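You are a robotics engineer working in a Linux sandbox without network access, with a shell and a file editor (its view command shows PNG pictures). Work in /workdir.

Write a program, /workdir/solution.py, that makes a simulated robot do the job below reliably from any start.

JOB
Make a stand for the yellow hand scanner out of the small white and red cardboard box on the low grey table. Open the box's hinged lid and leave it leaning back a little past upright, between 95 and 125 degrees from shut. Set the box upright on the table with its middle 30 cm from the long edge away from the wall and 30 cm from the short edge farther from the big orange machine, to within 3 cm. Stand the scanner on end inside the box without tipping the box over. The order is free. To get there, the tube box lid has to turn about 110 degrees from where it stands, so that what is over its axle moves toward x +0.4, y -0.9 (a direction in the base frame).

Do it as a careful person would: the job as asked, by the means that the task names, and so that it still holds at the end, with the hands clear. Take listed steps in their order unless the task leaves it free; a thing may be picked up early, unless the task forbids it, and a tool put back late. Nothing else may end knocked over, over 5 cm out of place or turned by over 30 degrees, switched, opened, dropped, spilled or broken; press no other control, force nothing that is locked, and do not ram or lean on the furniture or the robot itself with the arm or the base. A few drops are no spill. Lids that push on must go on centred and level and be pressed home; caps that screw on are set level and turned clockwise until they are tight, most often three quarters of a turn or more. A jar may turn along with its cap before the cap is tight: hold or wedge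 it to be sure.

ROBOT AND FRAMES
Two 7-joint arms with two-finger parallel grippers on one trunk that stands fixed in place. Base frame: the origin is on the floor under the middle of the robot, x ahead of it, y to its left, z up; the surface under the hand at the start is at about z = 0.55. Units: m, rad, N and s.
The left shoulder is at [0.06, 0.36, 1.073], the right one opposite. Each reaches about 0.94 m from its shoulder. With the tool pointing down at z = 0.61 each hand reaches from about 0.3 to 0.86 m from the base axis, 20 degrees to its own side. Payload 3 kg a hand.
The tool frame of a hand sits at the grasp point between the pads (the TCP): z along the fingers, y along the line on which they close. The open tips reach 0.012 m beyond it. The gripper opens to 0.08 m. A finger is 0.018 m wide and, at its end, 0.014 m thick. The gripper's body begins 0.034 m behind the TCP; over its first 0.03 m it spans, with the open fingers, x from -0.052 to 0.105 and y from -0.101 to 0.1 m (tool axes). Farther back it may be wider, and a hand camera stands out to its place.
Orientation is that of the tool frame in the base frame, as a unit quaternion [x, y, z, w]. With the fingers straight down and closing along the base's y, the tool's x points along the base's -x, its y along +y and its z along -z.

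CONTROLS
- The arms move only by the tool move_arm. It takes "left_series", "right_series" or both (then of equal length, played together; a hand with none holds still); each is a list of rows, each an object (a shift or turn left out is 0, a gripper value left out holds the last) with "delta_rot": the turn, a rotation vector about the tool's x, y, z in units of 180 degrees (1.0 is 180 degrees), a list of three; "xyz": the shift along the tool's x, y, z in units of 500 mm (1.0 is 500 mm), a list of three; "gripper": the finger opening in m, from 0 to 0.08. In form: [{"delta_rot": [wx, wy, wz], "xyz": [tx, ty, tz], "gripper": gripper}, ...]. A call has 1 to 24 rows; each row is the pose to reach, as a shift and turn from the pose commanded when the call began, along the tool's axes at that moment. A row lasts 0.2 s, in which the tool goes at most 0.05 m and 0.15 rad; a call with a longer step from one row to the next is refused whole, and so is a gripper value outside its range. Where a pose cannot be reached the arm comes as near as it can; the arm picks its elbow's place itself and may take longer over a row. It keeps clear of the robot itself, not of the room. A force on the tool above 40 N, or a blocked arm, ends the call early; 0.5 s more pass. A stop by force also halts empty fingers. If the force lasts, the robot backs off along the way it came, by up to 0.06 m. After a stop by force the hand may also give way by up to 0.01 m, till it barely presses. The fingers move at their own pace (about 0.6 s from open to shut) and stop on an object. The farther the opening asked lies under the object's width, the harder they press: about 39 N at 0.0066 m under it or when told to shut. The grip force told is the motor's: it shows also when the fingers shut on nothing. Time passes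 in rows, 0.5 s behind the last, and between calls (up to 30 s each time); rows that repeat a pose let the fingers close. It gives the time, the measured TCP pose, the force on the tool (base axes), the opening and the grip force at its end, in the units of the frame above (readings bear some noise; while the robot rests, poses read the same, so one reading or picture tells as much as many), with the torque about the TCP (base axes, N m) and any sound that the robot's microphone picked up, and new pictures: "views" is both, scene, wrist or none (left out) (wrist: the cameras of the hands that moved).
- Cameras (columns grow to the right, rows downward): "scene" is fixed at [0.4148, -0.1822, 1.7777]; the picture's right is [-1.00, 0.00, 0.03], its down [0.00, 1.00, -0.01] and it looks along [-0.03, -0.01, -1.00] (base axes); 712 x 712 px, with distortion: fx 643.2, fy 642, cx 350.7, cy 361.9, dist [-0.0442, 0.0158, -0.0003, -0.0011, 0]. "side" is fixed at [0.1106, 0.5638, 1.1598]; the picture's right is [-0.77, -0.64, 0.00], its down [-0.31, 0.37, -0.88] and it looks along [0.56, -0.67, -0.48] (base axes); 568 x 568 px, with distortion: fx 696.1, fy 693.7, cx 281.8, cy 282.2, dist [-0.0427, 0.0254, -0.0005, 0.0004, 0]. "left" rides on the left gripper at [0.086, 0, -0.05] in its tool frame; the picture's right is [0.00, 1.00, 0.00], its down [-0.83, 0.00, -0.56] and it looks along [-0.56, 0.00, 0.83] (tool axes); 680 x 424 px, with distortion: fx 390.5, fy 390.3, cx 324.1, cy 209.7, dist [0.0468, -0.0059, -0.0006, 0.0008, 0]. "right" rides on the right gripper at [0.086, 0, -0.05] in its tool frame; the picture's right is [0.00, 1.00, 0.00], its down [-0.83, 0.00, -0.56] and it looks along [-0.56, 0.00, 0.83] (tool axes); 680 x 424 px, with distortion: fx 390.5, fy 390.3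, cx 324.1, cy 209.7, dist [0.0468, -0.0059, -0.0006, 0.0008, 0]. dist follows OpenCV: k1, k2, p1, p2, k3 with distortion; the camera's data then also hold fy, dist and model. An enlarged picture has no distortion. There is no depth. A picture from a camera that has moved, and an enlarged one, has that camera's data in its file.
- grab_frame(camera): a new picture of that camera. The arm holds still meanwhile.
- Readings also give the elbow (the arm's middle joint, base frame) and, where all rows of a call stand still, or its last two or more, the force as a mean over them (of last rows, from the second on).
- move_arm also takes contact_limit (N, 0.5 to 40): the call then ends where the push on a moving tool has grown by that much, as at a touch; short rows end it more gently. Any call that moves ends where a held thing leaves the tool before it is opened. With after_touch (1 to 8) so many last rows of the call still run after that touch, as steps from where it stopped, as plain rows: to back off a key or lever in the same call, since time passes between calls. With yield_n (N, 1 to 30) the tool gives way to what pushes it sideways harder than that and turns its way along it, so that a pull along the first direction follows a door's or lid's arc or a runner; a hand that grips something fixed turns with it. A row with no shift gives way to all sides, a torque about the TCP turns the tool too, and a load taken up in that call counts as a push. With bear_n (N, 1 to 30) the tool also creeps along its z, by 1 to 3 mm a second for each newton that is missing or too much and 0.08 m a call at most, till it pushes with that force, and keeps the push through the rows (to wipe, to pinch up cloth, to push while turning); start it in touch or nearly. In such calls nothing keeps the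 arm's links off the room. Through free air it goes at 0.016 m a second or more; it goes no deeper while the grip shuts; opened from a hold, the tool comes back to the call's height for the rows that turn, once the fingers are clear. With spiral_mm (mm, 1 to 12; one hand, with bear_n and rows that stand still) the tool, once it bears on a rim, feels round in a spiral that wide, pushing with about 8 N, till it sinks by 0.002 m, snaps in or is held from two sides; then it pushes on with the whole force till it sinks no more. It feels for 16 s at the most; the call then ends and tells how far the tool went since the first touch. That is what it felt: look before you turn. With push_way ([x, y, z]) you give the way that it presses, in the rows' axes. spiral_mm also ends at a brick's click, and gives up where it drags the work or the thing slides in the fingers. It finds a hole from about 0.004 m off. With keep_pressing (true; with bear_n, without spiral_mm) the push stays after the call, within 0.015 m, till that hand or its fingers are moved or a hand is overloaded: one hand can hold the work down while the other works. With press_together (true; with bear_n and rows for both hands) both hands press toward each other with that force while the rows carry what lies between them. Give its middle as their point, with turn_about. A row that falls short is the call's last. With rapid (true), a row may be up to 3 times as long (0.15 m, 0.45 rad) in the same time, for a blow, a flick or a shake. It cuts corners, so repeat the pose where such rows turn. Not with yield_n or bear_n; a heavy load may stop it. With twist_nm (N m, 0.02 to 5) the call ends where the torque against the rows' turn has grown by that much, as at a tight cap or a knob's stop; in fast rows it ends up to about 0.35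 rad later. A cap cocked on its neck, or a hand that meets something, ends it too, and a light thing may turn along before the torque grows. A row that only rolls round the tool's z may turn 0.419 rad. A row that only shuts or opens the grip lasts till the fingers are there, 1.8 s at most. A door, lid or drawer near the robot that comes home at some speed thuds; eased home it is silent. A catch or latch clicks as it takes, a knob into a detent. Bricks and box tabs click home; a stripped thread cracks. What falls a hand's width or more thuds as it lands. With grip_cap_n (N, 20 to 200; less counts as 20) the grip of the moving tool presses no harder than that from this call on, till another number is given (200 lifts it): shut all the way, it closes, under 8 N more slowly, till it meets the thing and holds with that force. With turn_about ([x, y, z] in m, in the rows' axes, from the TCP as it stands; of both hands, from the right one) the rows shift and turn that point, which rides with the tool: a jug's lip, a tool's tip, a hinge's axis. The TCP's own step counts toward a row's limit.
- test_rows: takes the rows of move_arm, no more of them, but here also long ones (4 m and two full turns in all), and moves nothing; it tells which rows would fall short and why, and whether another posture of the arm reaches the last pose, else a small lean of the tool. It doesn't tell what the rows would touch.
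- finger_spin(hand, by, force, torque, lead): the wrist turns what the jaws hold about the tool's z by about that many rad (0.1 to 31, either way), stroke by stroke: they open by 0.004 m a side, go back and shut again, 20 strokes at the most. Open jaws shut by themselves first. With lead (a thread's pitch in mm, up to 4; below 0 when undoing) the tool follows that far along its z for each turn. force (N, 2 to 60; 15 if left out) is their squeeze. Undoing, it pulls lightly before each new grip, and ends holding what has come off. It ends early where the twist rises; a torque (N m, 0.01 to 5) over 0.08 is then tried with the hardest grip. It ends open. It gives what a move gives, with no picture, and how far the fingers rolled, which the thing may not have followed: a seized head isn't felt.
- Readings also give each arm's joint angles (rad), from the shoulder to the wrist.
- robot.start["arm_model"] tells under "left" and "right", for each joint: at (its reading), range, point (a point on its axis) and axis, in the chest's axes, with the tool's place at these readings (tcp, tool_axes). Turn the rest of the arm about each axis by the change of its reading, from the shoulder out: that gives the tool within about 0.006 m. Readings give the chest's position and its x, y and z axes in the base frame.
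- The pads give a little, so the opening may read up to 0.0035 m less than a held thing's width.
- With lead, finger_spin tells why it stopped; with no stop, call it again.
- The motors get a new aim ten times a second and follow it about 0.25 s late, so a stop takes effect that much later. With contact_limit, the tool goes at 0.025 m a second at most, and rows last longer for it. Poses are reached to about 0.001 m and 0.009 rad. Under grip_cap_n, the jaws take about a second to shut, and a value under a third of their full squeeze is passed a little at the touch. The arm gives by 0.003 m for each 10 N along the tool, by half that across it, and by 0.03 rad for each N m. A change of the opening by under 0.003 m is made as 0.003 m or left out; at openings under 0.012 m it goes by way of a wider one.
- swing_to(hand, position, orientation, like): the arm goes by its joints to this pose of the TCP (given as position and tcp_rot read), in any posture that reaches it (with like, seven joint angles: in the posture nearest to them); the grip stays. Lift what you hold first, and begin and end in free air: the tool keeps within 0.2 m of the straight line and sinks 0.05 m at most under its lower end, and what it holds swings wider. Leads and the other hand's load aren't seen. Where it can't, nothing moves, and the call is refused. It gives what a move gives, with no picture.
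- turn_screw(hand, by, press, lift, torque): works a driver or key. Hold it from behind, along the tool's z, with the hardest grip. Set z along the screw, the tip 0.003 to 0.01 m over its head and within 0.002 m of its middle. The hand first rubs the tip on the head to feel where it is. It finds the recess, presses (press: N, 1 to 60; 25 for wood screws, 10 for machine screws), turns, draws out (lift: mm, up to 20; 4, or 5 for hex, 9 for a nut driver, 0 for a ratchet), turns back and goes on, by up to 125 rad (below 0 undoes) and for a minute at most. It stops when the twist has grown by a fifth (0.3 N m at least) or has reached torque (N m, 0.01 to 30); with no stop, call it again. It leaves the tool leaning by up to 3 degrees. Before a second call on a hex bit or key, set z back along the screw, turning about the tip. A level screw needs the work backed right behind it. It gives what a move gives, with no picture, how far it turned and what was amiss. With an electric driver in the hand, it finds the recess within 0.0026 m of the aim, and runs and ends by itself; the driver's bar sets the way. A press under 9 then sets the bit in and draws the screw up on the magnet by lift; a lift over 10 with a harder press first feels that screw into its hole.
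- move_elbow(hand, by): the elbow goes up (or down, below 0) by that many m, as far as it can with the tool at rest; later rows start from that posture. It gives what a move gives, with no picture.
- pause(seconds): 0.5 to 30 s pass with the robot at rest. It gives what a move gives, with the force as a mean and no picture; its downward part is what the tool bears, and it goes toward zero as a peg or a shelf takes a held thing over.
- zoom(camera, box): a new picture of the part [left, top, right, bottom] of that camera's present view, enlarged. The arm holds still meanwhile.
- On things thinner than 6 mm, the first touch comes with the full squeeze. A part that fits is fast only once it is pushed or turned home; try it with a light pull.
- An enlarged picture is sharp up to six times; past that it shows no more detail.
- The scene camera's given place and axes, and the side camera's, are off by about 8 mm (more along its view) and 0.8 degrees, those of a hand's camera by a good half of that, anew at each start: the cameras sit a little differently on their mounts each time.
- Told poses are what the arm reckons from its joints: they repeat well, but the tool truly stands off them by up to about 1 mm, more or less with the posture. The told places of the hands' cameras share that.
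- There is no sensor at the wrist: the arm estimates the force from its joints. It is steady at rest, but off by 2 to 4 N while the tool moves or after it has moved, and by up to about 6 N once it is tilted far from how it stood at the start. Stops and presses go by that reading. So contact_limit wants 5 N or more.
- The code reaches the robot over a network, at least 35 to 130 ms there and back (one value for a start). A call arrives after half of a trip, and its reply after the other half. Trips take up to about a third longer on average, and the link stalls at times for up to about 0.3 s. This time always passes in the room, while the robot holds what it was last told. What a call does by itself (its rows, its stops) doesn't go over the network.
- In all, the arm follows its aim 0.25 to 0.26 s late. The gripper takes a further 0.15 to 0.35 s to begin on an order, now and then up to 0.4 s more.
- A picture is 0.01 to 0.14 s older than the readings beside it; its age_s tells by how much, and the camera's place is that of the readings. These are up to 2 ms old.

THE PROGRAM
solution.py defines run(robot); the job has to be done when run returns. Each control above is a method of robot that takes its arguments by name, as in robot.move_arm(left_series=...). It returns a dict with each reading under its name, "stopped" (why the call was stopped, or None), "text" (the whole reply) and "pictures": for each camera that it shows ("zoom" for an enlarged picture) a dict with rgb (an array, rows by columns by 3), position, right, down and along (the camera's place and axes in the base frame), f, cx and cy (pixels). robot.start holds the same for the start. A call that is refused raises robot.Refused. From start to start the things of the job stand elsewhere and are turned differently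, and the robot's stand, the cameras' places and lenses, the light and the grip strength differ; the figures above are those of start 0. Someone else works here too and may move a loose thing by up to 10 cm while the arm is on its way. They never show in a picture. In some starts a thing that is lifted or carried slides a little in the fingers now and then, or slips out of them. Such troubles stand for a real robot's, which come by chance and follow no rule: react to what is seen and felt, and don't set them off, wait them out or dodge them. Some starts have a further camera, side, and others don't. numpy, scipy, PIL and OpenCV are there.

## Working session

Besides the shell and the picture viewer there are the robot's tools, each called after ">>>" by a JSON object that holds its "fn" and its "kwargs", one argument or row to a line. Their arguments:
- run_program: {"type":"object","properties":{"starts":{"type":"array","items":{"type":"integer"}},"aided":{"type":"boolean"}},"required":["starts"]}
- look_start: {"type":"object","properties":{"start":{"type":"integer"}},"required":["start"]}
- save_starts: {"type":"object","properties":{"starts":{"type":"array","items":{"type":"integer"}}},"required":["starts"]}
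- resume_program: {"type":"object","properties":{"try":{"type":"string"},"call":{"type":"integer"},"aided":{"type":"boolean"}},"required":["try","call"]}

Start 0 reads:
time: 0.0
left_position: [0.5377, 0.0528, 0.899]
left_tcp_rot: [0.0, 1.0, 0.0, 0.0]
left_wrist_force: [0.0, 0.0, 0.0]
left_ft_torque: [0.0, 0.0, 0.0]
left_grip_width: 0.08
left_grip_force: 0.0
left_joint angles: [0.515, 0.3, 0.056, 2.154, -0.026, 0.688, 0.59]
left_elbow: [0.2081, 0.271, 1.35]
right_position: [0.4868, -0.3395, 0.8835]
right_tcp_rot: [0.003, 1.0, 0.0, 0.001]
right_wrist_force: [0.0, 0.0, 0.0]
right_ft_torque: [0.0, 0.0, 0.0]
right_grip_width: 0.08
right_grip_force: 0.1
right_joint angles: [0.047, 0.003, 0.002, 2.641, 0.0, 0.496, 0.052]
right_elbow: [0.143, -0.3561, 1.3888]
chest position: [-0.0, -0.0001, 1.073]
chest axes: [[1.0, -0.0004, 0.0], [0.0004, 1.0, 0.0], [0.0, 0.0, 1.0]]
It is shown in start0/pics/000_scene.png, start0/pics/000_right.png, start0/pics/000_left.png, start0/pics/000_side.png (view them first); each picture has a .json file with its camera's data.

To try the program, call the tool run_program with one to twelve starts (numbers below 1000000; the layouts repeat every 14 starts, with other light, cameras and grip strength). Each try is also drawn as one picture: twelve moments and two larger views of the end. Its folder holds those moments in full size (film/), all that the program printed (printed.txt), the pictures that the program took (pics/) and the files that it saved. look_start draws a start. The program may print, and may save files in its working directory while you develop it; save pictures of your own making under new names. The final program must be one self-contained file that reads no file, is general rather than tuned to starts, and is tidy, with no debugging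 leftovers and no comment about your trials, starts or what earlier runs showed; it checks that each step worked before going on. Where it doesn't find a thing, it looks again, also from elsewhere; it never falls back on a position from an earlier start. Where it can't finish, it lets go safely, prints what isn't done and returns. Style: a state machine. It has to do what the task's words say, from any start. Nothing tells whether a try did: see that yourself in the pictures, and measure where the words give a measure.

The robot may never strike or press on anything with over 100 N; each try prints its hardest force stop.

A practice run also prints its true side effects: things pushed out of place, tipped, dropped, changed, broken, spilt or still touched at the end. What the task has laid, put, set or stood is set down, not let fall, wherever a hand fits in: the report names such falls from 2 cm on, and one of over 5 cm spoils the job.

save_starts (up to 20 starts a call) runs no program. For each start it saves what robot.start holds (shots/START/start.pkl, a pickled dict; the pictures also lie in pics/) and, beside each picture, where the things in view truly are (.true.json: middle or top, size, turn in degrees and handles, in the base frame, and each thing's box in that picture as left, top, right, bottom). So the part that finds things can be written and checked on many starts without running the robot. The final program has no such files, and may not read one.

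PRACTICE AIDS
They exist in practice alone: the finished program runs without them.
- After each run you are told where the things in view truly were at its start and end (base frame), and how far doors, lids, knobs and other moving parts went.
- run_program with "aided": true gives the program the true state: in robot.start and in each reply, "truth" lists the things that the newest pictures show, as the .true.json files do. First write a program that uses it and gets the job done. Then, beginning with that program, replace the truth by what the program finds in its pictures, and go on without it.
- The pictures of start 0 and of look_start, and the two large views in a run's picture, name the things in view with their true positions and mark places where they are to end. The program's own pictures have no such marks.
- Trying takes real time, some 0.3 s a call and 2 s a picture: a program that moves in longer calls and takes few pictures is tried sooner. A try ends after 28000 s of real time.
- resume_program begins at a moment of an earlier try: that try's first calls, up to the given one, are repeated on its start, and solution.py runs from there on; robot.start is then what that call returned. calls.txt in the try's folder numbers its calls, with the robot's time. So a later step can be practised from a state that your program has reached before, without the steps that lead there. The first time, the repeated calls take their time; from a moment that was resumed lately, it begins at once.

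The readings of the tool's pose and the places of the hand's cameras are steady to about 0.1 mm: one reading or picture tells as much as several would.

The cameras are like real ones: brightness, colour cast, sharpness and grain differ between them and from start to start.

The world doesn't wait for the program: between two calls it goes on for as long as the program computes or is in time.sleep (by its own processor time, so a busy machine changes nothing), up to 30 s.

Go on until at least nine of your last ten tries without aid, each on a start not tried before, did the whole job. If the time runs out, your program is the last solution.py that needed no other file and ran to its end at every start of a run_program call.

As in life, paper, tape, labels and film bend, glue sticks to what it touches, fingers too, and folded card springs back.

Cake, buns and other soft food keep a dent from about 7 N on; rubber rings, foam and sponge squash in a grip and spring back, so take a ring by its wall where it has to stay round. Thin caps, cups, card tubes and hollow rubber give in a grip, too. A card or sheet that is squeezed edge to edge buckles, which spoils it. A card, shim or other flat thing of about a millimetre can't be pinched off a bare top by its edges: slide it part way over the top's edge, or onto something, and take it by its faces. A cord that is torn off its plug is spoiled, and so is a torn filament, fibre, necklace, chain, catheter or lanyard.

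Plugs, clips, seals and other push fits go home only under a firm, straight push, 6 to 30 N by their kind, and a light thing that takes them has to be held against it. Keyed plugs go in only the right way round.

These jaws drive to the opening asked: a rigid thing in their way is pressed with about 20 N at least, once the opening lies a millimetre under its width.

```bash
cd /workdir; ls -laR . | head -50; nproc; free -g; python3 -c "import numpy, scipy, cv2, PIL; print(numpy.__version__, scipy.__version__, cv2.__version__, PIL.__version__)"; python3 --version; pip list 2>/dev/null
```

```text
.:
total 16
drwxr-xr-x  4 agent agent 4096 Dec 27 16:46 .
drwxr-xr-x 22 root  root  4096 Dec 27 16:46 ..
drwxr-xr-x  2 agent agent 4096 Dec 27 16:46 pics
drwxr-xr-x  3 agent agent 4096 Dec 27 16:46 start0

./pics:
total 8
drwxr-xr-x 2 agent agent 4096 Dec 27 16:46 .
drwxr-xr-x 4 agent agent 4096 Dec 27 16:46 ..

./start0:
total 12
drwxr-xr-x 3 agent agent 4096 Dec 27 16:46 .
drwxr-xr-x 4 agent agent 4096 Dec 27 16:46 ..
drwxr-xr-x 2 agent agent 4096 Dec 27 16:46 pics

./start0/pics:
total 1812
drwxr-xr-x 2 agent agent   4096 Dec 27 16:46 .
drwxr-xr-x 3 agent agent   4096 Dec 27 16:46 ..
-rw-r--r-- 1 agent agent    276 Jan  1  1970 000_left.json
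-rw-r--r-- 1 agent agent 313089 Jan  1  1970 000_left.png
-rw-r--r-- 1 agent agent    276 Jan  1  1970 000_right.json
-rw-r--r-- 1 agent agent 306193 Jan  1  1970 000_right.png
-rw-r--r-- 1 agent agent    279 Jan  1  1970 000_scene.json
-rw-r--r-- 1 agent agent 722325 Jan  1  1970 000_scene.png
-rw-r--r-- 1 agent agent    278 Jan  1  1970 000_side.json
-rw-r--r-- 1 agent agent 482793 Jan  1  1970 000_side.png
2
               total        used        free      shared  buff/cache   available
Mem:               3           0           3           0           0           3
Swap:              0           0           0
2.3.5 1.16.1 4.12.0 12.3.0
Python 3.13.15
```

View /workdir/start0/pics/000_scene.png

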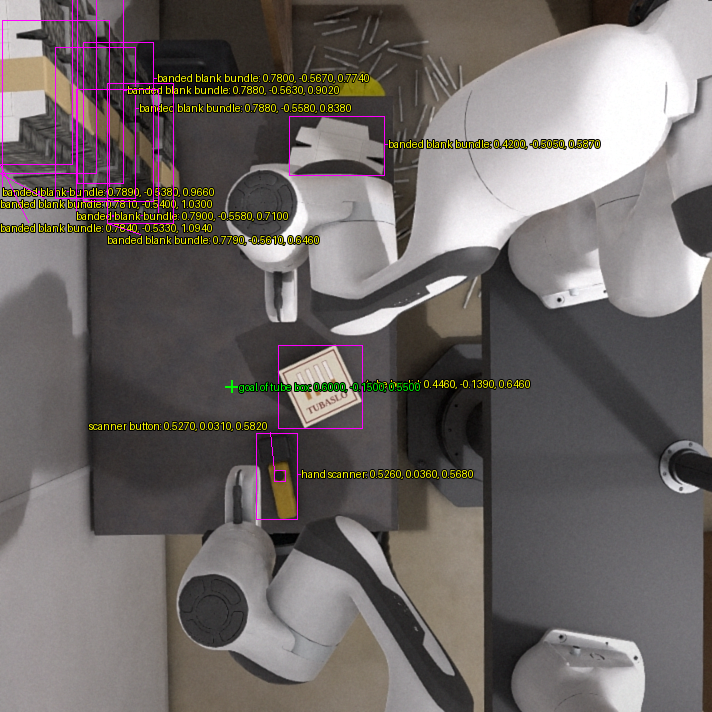

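View /workdir/start0/pics/000_right.png

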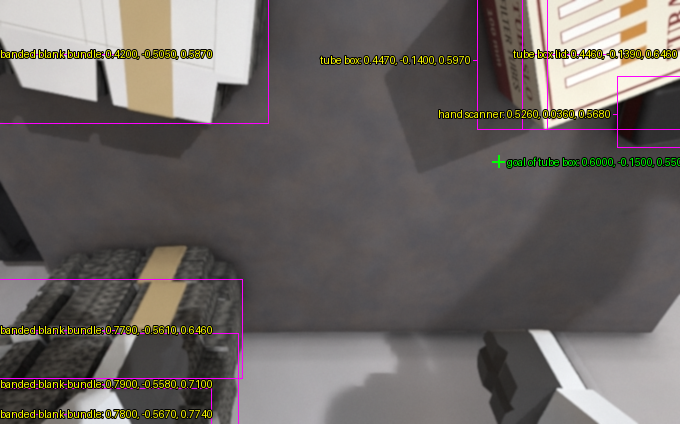

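View /workdir/start0/pics/000_left.png

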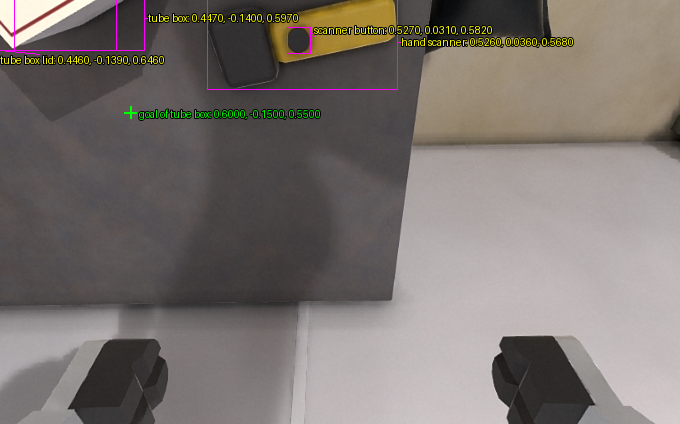

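View /workdir/start0/pics/000_side.png

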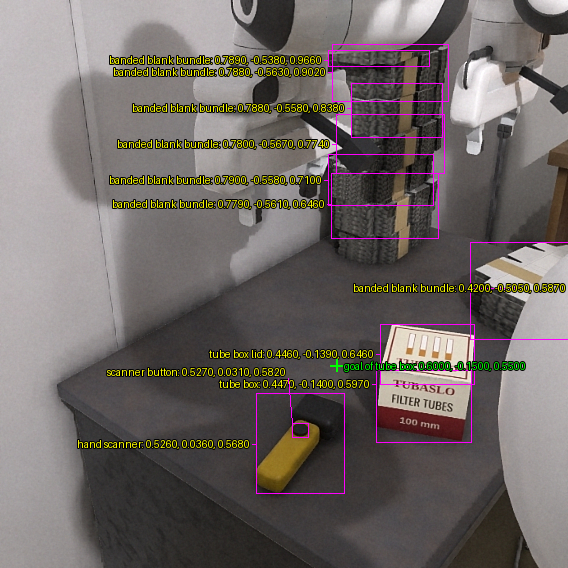

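>>> {"fn": "save_starts", "kwargs": {
  "starts": [0,1,2,3,4,5,6,7,8,9,10,11,12,13,14,15,16,17,18,19]
}}

```text
shots/0: start.pkl, pics/000_scene.true.json, pics/000_right.true.json, pics/000_left.true.json, pics/000_side.true.json
shots/1: start.pkl, pics/000_scene.true.json, pics/000_right.true.json, pics/000_left.true.json, pics/000_side.true.json
shots/2: start.pkl, pics/000_scene.true.json, pics/000_right.true.json, pics/000_left.true.json, pics/000_side.true.json
shots/3: start.pkl, pics/000_scene.true.json, pics/000_right.true.json, pics/000_left.true.json, pics/000_side.true.json
shots/4: start.pkl, pics/000_scene.true.json, pics/000_right.true.json, pics/000_left.true.json, pics/000_side.true.json
shots/5: start.pkl, pics/000_scene.true.json, pics/000_right.true.json, pics/000_left.true.json, pics/000_side.true.json
shots/6: start.pkl, pics/000_scene.true.json, pics/000_right.true.json, pics/000_left.true.json, pics/000_side.true.json
shots/7: start.pkl, pics/000_scene.true.json, pics/000_right.true.json, pics/000_left.true.json, pics/000_side.true.json
shots/8: start.pkl, pics/000_scene.true.json, pics/000_right.true.json, pics/000_left.true.json, pics/000_side.true.json
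shots/9: start.pkl, pics/000_scene.true.json, pics/000_right.true.json, pics/000_left.true.json, pics/000_side.true.json
shots/10: start.pkl, pics/000_scene.true.json, pics/000_right.true.json, pics/000_left.true.json, pics/000_side.true.json
shots/11: start.pkl, pics/000_scene.true.json, pics/000_right.true.json, pics/000_left.true.json, pics/000_side.true.json
shots/12: start.pkl, pics/000_scene.true.json, pics/000_right.true.json, pics/000_left.true.json, pics/000_side.true.json
shots/13: start.pkl, pics/000_scene.true.json, pics/000_right.true.json, pics/000_left.true.json, pics/000_side.true.json
shots/14: start.pkl, pics/000_scene.true.json, pics/000_right.true.json, pics/000_left.true.json, pics/000_side.true.json
shots/15: start.pkl, pics/000_scene.true.json, pics/000_right.true.json, pics/000_left.true.json, pics/000_side.true.json
shots/16: start.pkl, pics/000_scene.true.json, pics/000_right.true.json, pics/000_left.true.json, pics/000_side.true.json
shots/17: start.pkl, pics/000_scene.true.json, pics/000_right.true.json, pics/000_left.true.json, pics/000_side.true.json
shots/18: start.pkl, pics/000_scene.true.json, pics/000_right.true.json, pics/000_left.true.json, pics/000_side.true.json
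shots/19: start.pkl, pics/000_scene.true.json, pics/000_right.true.json, pics/000_left.true.json, pics/000_side.true.json
```

```bash
cd /workdir; for f in start0/pics/*.json; do echo $f; cat $f; echo; done; ls -R shots | head -40
```

```text
start0/pics/000_left.json
{"position": [0.4514, 0.0524, 0.9487], "right": [0.0025, 1.0, -0.0005], "down": [0.8264, -0.0018, 0.5632], "along": [0.5632, -0.0019, -0.8264], "f": 390.5, "cx": 324.1, "cy": 209.7, "fy": 390.3, "dist": [0.0468, -0.0059, -0.0006, 0.0008, 0], "model": "radial", "age_s": 0.042}
start0/pics/000_right.json
{"position": [0.4007, -0.3392, 0.9342], "right": [0.0058, 1.0, 0.0001], "down": [0.8254, -0.0049, 0.5646], "along": [0.5646, -0.0032, -0.8254], "f": 390.5, "cx": 324.1, "cy": 209.7, "fy": 390.3, "dist": [0.0468, -0.0059, -0.0006, 0.0008, 0], "model": "radial", "age_s": 0.043}
start0/pics/000_scene.json
{"position": [0.4148, -0.1822, 1.7777], "right": [-0.9994, 0.0004, 0.0338], "down": [0.0, 0.9999, -0.0116], "along": [-0.0338, -0.0116, -0.9994], "f": 643.2, "cx": 350.7, "cy": 361.9, "fy": 642.0, "dist": [-0.0442, 0.0158, -0.0003, -0.0011, 0], "model": "radial", "age_s": 0.038}
start0/pics/000_side.json
{"position": [0.1106, 0.5638, 1.1598], "right": [-0.7672, -0.6414, 0.0], "down": [-0.3056, 0.3656, -0.8791], "along": [0.5639, -0.6745, -0.4765], "f": 696.1, "cx": 281.8, "cy": 282.2, "fy": 693.7, "dist": [-0.0427, 0.0254, -0.0005, 0.0004, 0], "model": "radial", "age_s": 0.051}
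shots:
0
1
10
11
12
13
14
15
16
17
18
19
2
3
4
5
6
7
8
9

shots/0:
pics
start.pkl

shots/0/pics:
000_left.json
000_left.png
000_left.true.json
000_right.json
000_right.png
000_right.true.json
000_scene.json
000_scene.png
000_scene.true.json
000_side.json
000_side.png
000_side.true.json
```

```bash
cd /workdir; cat shots/0/pics/000_scene.true.json; echo; python3 -c "
import pickle
s=pickle.load(open('shots/0/start.pkl','rb'))
for k,v in s.items():
    if k=='pictures':
        for c,p in v.items(): print(c,{a:(b if a!='rgb' else b.shape) for a,b in p.items()})
    else: print(k,repr(v))
"
```

```text
{"time_s": 0.0, "things": [{"name": "tube box lid", "centre": [0.446, -0.139, 0.646], "handles": [[0.424, -0.089, 0.646]], "moves": "turns", "axis": [0.91, 0.41, 0.0], "pivot": [0.469, -0.189, 0.645], "now": -0.0, "shut_open": [0.0, 150.0], "box": [278, 345, 362, 428]}, {"name": "tube box", "centre": [0.447, -0.14, 0.597], "size": [0.112, 0.108, 0.095], "yaw": -156.0, "tilt": 0, "foot_top_z": [0.55, 0.645]}, {"name": "low table", "top": [0.6, -0.28, 0.55], "size": [0.56, 0.82], "yaw": 180.0}, {"name": "hand scanner", "centre": [0.526, 0.036, 0.568], "size": [0.16, 0.06, 0.036], "yaw": -79.0, "tilt": 0, "foot_top_z": [0.55, 0.586], "box": [256, 433, 297, 519]}, {"name": "scanner button", "centre": [0.527, 0.031, 0.582], "handles": [[0.527, 0.031, 0.585]], "moves": "slides", "axis": [0.0, 0.0, -1.0], "now": -0.0, "shut_open": [0.0, 0.003], "box": [274, 470, 285, 481]}, {"name": "banded blank bundle", "centre": [0.42, -0.505, 0.587], "size": [0.235, 0.17, 0.075], "yaw": -102.0, "tilt": 0, "foot_top_z": [0.55, 0.625], "box": [289, 116, 384, 175]}, {"name": "banded blank bundle", "centre": [0.789, -0.538, 0.966], "size": [0.235, 0.13, 0.064], "yaw": -87.0, "tilt": 0, "foot_top_z":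 [0.934, 0.998], "box": [2, 20, 109, 191]}, {"name": "banded blank bundle", "centre": [0.788, -0.558, 0.838], "size": [0.235, 0.13, 0.064], "yaw": -92.0, "tilt": 0, "foot_top_z": [0.806, 0.87], "box": [55, 47, 135, 198]}, {"name": "banded blank bundle", "centre": [0.788, -0.563, 0.902], "size": [0.235, 0.13, 0.064], "yaw": -94.0, "tilt": 0, "foot_top_z": [0.87, 0.934], "box": [77, -3, 123, 183]}, {"name": "banded blank bundle", "centre": [0.781, -0.54, 1.03], "size": [0.235, 0.13, 0.064], "yaw": -88.0, "tilt": 0, "foot_top_z": [0.998, 1.062], "box": [-7, -2, 96, 173]}, {"name": "banded blank bundle", "centre": [0.78, -0.567, 0.774], "size": [0.235, 0.13, 0.064], "yaw": -90.0, "tilt": 0, "foot_top_z": [0.742, 0.806], "box": [83, 42, 153, 201]}, {"name": "banded blank bundle", "centre": [0.79, -0.558, 0.71], "size": [0.235, 0.13, 0.064], "yaw": -90.0, "tilt": 0, "foot_top_z": [0.678, 0.742], "box": [76, 89, 158, 215]}, {"name": "banded blank bundle", "centre": [0.784, -0.533, 1.094], "size": [0.235, 0.13, 0.064], "yaw": -87.0, "tilt": 0, "foot_top_z": [1.062, 1.126], "box": [-15, -2, 72, 164]}, {"name": "banded blank bundle", "centre": [0.779, -0.561, 0.646], "size": [0.235, 0.13, 0.064], "yaw": -93.0, "tilt": 0, "foot_top_z": [0.614, 0.678], "box": [107, 83, 173, 223]}]}
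stopped None
text 'time: 0.0\nleft_position: [0.5377, 0.0528, 0.899]\nleft_tcp_rot: [0.0, 1.0, 0.0, 0.0]\nleft_wrist_force: [0.0, 0.0, 0.0]\nleft_ft_torque: [0.0, 0.0, 0.0]\nleft_grip_width: 0.08\nleft_grip_force: 0.0\nleft_joint angles: [0.515, 0.3, 0.056, 2.154, -0.026, 0.688, 0.59]\nleft_elbow: [0.2081, 0.271, 1.35]\nright_position: [0.4868, -0.3395, 0.8835]\nright_tcp_rot: [0.003, 1.0, 0.0, 0.001]\nright_wrist_force: [0.0, 0.0, 0.0]\nright_ft_torque: [0.0, 0.0, 0.0]\nright_grip_width: 0.08\nright_grip_force: 0.1\nright_joint angles: [0.047, 0.003, 0.002, 2.641, 0.0, 0.496, 0.052]\nright_elbow: [0.143, -0.3561, 1.3888]\nchest position: [-0.0, -0.0001, 1.073]\nchest axes: [[1.0, -0.0004, 0.0], [0.0004, 1.0, 0.0], [0.0, 0.0, 1.0]]'
time 0.0
left_position [0.5377, 0.0528, 0.899]
left_tcp_rot [0.0, 1.0, 0.0, 0.0]
left_wrist_force [0.0, 0.0, 0.0]
left_ft_torque [0.0, 0.0, 0.0]
left_grip_width 0.08
left_grip_force 0.0
left_joint angles [0.515, 0.3, 0.056, 2.154, -0.026, 0.688, 0.59]
left_elbow [0.2081, 0.271, 1.35]
right_position [0.4868, -0.3395, 0.8835]
right_tcp_rot [0.003, 1.0, 0.0, 0.001]
right_wrist_force [0.0, 0.0, 0.0]
right_ft_torque [0.0, 0.0, 0.0]
right_grip_width 0.08
right_grip_force 0.1
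right_joint angles [0.047, 0.003, 0.002, 2.641, 0.0, 0.496, 0.052]
right_elbow [0.143, -0.3561, 1.3888]
chest position [-0.0, -0.0001, 1.073]
chest axes [[1.0, -0.0004, 0.0], [0.0004, 1.0, 0.0], [0.0, 0.0, 1.0]]
scene {'position': array([ 0.4148, -0.1822,  1.7777]), 'right': array([-9.994e-01,  4.000e-04,  3.380e-02]), 'down': array([ 0.    ,  0.9999, -0.0116]), 'along': array([-0.0338, -0.0116, -0.9994]), 'f': 643.2, 'cx': 350.7, 'cy': 361.9, 'fy': 642.0, 'dist': array([-0.0442,  0.0158, -0.0003, -0.0011,  0.    ]), 'model': 'radial', 'age_s': 0.038, 'rgb': (712, 712, 3)}
right {'position': array([ 0.4007, -0.3392,  0.9342]), 'right': array([5.8e-03, 1.0e+00, 1.0e-04]), 'down': array([ 0.8254, -0.0049,  0.5646]), 'along': array([ 0.5646, -0.0032, -0.8254]), 'f': 390.5, 'cx': 324.1, 'cy': 209.7, 'fy': 390.3, 'dist': array([ 0.0468, -0.0059, -0.0006,  0.0008,  0.    ]), 'model': 'radial', 'age_s': 0.043, 'rgb': (424, 680, 3)}
left {'position': array([0.4514, 0.0524, 0.9487]), 'right': array([ 2.5e-03,  1.0e+00, -5.0e-04]), 'down': array([ 0.8264, -0.0018,  0.5632]), 'along': array([ 0.5632, -0.0019, -0.8264]), 'f': 390.5, 'cx': 324.1, 'cy': 209.7, 'fy': 390.3, 'dist': array([ 0.0468, -0.0059, -0.0006,  0.0008,  0.    ]), 'model': 'radial', 'age_s': 0.042, 'rgb': (424, 680, 3)}
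side {'position': array([0.1106, 0.5638, 1.1598]), 'right': array([-0.7672, -0.6414,  0.    ]), 'down': array([-0.3056,  0.3656, -0.8791]), 'along': array([ 0.5639, -0.6745, -0.4765]), 'f': 696.1, 'cx': 281.8, 'cy': 282.2, 'fy': 693.7, 'dist': array([-0.0427,  0.0254, -0.0005,  0.0004,  0.    ]), 'model': 'radial', 'age_s': 0.051, 'rgb': (568, 568, 3)}
arm_model {'left': {'at': [0.5154, 0.30107, 0.05637, 2.15391, -0.02618, 0.68714, 0.58905], 'range': [[-2.86234, 2.86234], [-1.72788, 1.72788], [-2.86234, 2.86234], [0.10472, 3.03687], [-2.86234, 2.86234], [-0.57596, 3.12414], [-3.64774, 2.07694]], 'point': [[0.06, 0.36, 0.0], [0.06, 0.36, 0.0], [0.1415, 0.3138, 0.3018], [0.2077, 0.271, 0.2774], [0.4644, 0.1019, 0.0329], [0.4644, 0.1019, 0.0329], [0.5375, 0.0529, -0.0741]], 'axis': [[0.0, 0.0, -1.0], [0.4928, 0.8701, 0.0], [-0.258, 0.1461, -0.955], [0.5389, 0.8422, -0.0167], [-0.5273, 0.3528, 0.773], [0.556, 0.8312, -0.0001], [-0.0001, 0.0001, 1.0]], 'slides': [False, False, False, False, False, False, False], 'tcp': [0.5375, 0.0529, -0.1741], 'tool_axes': [[-1.0, 0.0004, -0.0001], [0.0004, 1.0, -0.0001], [0.0001, -0.0001, -1.0]]}, 'right': {'at': [0.0473, 0.00349, 0.00157, 2.64138, 0.00087, 0.49498, 0.05201], 'range': [[-2.86234, 2.86234], [-1.72788, 1.72788], [-2.86234, 2.86234], [0.10472, 3.03687], [-2.86234, 2.86234], [-0.57596, 3.12414], [-3.64774, 2.07694]], 'point': [[0.06, -0.36, 0.0], [0.06, -0.36, 0.0], [0.0611, -0.3599, 0.316], [0.1435, -0.3559, 0.3157], [0.3987, -0.3435, 0.0175], [0.3987, -0.3435, 0.0175], [0.4868, -0.3392, -0.0894]], 'axis': [[0.0, 0.0, 1.0], [-0.0472, 0.9989, 0.0], [0.0035, 0.0002, 1.0], [-0.0487, 0.9988, 0.0], [0.476, 0.0232, -0.8791], [-0.048, 0.9989, 0.0004], [0.0018, 0.0005, -1.0]], 'slides': [False, False, False, False, False, False, False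], 'tcp': [0.487, -0.3392, -0.1894], 'tool_axes': [[-1.0, 0.004, -0.0018], [0.004, 1.0, 0.0005], [0.0018, 0.0005, -1.0]]}}
```

```bash
cd /workdir; mkdir -p view; python3 -c "
import pickle,json,numpy as np,cv2
from PIL import Image
ims=[]
for i in range(20):
    s=pickle.load(open(f'shots/{i}/start.pkl','rb'))
    print(i, list(s['pictures'].keys()), s['left_position'], s['right_position'], s['chest position'], s['chest axes'][0], s['pictures']['scene']['position'])
    t=json.load(open(f'shots/{i}/pics/000_scene.true.json'))
    im=s['pictures']['scene']['rgb'].copy()
    cv2.putText(im,str(i),(10,40),0,1.3,(255,0,0),3)
    ims.append(im)
for k in range(3):
    sub=ims[k*6:k*6+6]
    Image.fromarray(np.vstack([np.hstack(sub[:3]),np.hstack(sub[3:])])).save(f'view/scenes{k}.png')
"
```

```text
0 ['scene', 'right', 'left', 'side'] [0.5377, 0.0528, 0.899] [0.4868, -0.3395, 0.8835] [-0.0, -0.0001, 1.073] [1.0, -0.0004, 0.0] [ 0.4148 -0.1822  1.7777]
1 ['scene', 'right', 'left', 'side'] [0.5021, 0.3107, 0.9416] [0.5096, -0.1243, 0.9334] [-0.0001, -0.0, 1.0728] [1.0, -0.0004, 0.0] [ 0.5735 -0.0579  1.7584]
2 ['scene', 'right', 'left', 'side'] [0.5455, 0.2116, 0.9769] [0.562, -0.2706, 0.8962] [-0.0001, -0.0001, 1.073] [1.0, -0.0004, 0.0] [0.7246 0.0172 1.7543]
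3 ['scene', 'right', 'left', 'side'] [0.5459, 0.2691, 0.8921] [0.6299, -0.2906, 0.8931] [0.0001, 0.0001, 1.073] [1.0, 0.0, 0.0] [ 0.2268 -0.0454  1.7012]
4 ['scene', 'right', 'left', 'side'] [0.4801, 0.0691, 0.9789] [0.4985, -0.4502, 0.9496] [-0.0001, 0.0, 1.0728] [1.0, 0.0, 0.0] [ 0.6688 -0.394   1.7496]
5 ['scene', 'right', 'left', 'side'] [0.5747, 0.0407, 0.9344] [0.5437, -0.4074, 0.8812] [0.0001, 0.0001, 1.0729] [1.0, 0.0, 0.0] [ 0.7881 -0.6727  2.0207]
6 ['scene', 'right', 'left', 'side'] [0.5671, 0.102, 0.8964] [0.4891, -0.3395, 0.9175] [-0.0001, 0.0001, 1.073] [1.0, 0.0, 0.0] [0.2592 0.085  1.6941]
7 ['scene', 'right', 'left', 'side'] [0.5034, 0.1701, 0.9323] [0.4924, -0.2225, 0.899] [-0.0001, -0.0001, 1.073] [1.0, 0.0, 0.0] [ 0.7086 -0.1803  1.7831]
8 ['scene', 'right', 'left', 'side'] [0.5266, 0.0323, 0.9847] [0.4929, -0.456, 0.9439] [-0.0001, -0.0001, 1.0729] [1.0, 0.0, 0.0] [ 0.2458 -0.3464  1.7642]
9 ['scene', 'right', 'left', 'side'] [0.5284, 0.109, 0.9827] [0.4348, -0.3524, 0.9313] [-0.0, -0.0, 1.0731] [1.0, 0.0, 0.0] [ 0.4236 -0.2137  1.7841]
10 ['scene', 'right', 'left', 'side'] [0.5248, 0.1802, 0.9682] [0.5189, -0.2251, 0.979] [-0.0001, 0.0001, 1.0729] [1.0, -0.0004, 0.0] [0.2986 0.0272 1.6762]
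11 ['scene', 'right', 'left', 'side'] [0.5601, 0.1572, 0.9156] [0.4618, -0.2505, 0.984] [-0.0001, -0.0001, 1.073] [1.0, -0.0004, 0.0] [ 0.3606 -0.1388  1.7755]
12 ['scene', 'right', 'left', 'side'] [0.64, 0.2825, 0.9686] [0.5485, -0.2905, 0.93] [0.0001, 0.0001, 1.0729] [1.0, -0.0004, 0.0] [ 0.4879 -0.0625  1.752 ]
13 ['scene', 'right', 'left', 'side'] [0.6523, 0.1821, 0.9046] [0.5479, -0.3747, 0.9812] [0.0, -0.0001, 1.0731] [1.0, -0.0004, 0.0] [0.5966 0.0127 1.7184]
14 ['scene', 'right', 'left', 'side'] [0.5236, 0.0313, 0.9879] [0.4594, -0.3888, 0.9885] [0.0, -0.0, 1.073] [1.0, 0.0, 0.0] [ 0.5074 -0.4251  1.7795]
15 ['scene', 'right', 'left', 'side'] [0.5077, 0.3579, 0.8937] [0.5274, -0.1647, 0.9372] [-0.0001, -0.0001, 1.073] [1.0, -0.0004, 0.0] [0.4606 0.2938 2.0645]
16 ['scene', 'right', 'left', 'side'] [0.5529, 0.2197, 0.9674] [0.4994, -0.2282, 0.9059] [-0.0001, -0.0001, 1.0731] [1.0, 0.0, 0.0] [0.6557 0.2211 1.6978]
17 ['scene', 'right', 'left', 'side'] [0.5985, 0.2156, 0.9516] [0.5009, -0.2474, 0.9354] [0.0001, 0.0001, 1.0731] [1.0, -0.0004, 0.0] [0.439  0.0644 1.7052]
18 ['scene', 'right', 'left', 'side'] [0.4834, 0.0424, 0.978] [0.5018, -0.4461, 0.8989] [0.0001, 0.0001, 1.073] [1.0, -0.0004, 0.0] [ 0.653  -0.6783  2.05  ]
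19 ['scene', 'right', 'left', 'side'] [0.5138, 0.1197, 0.9342] [0.4776, -0.3431, 0.9421] [0.0001, -0.0001, 1.0732] [1.0, 0.0, 0.0] [ 0.5814 -0.3146  1.7586]
```

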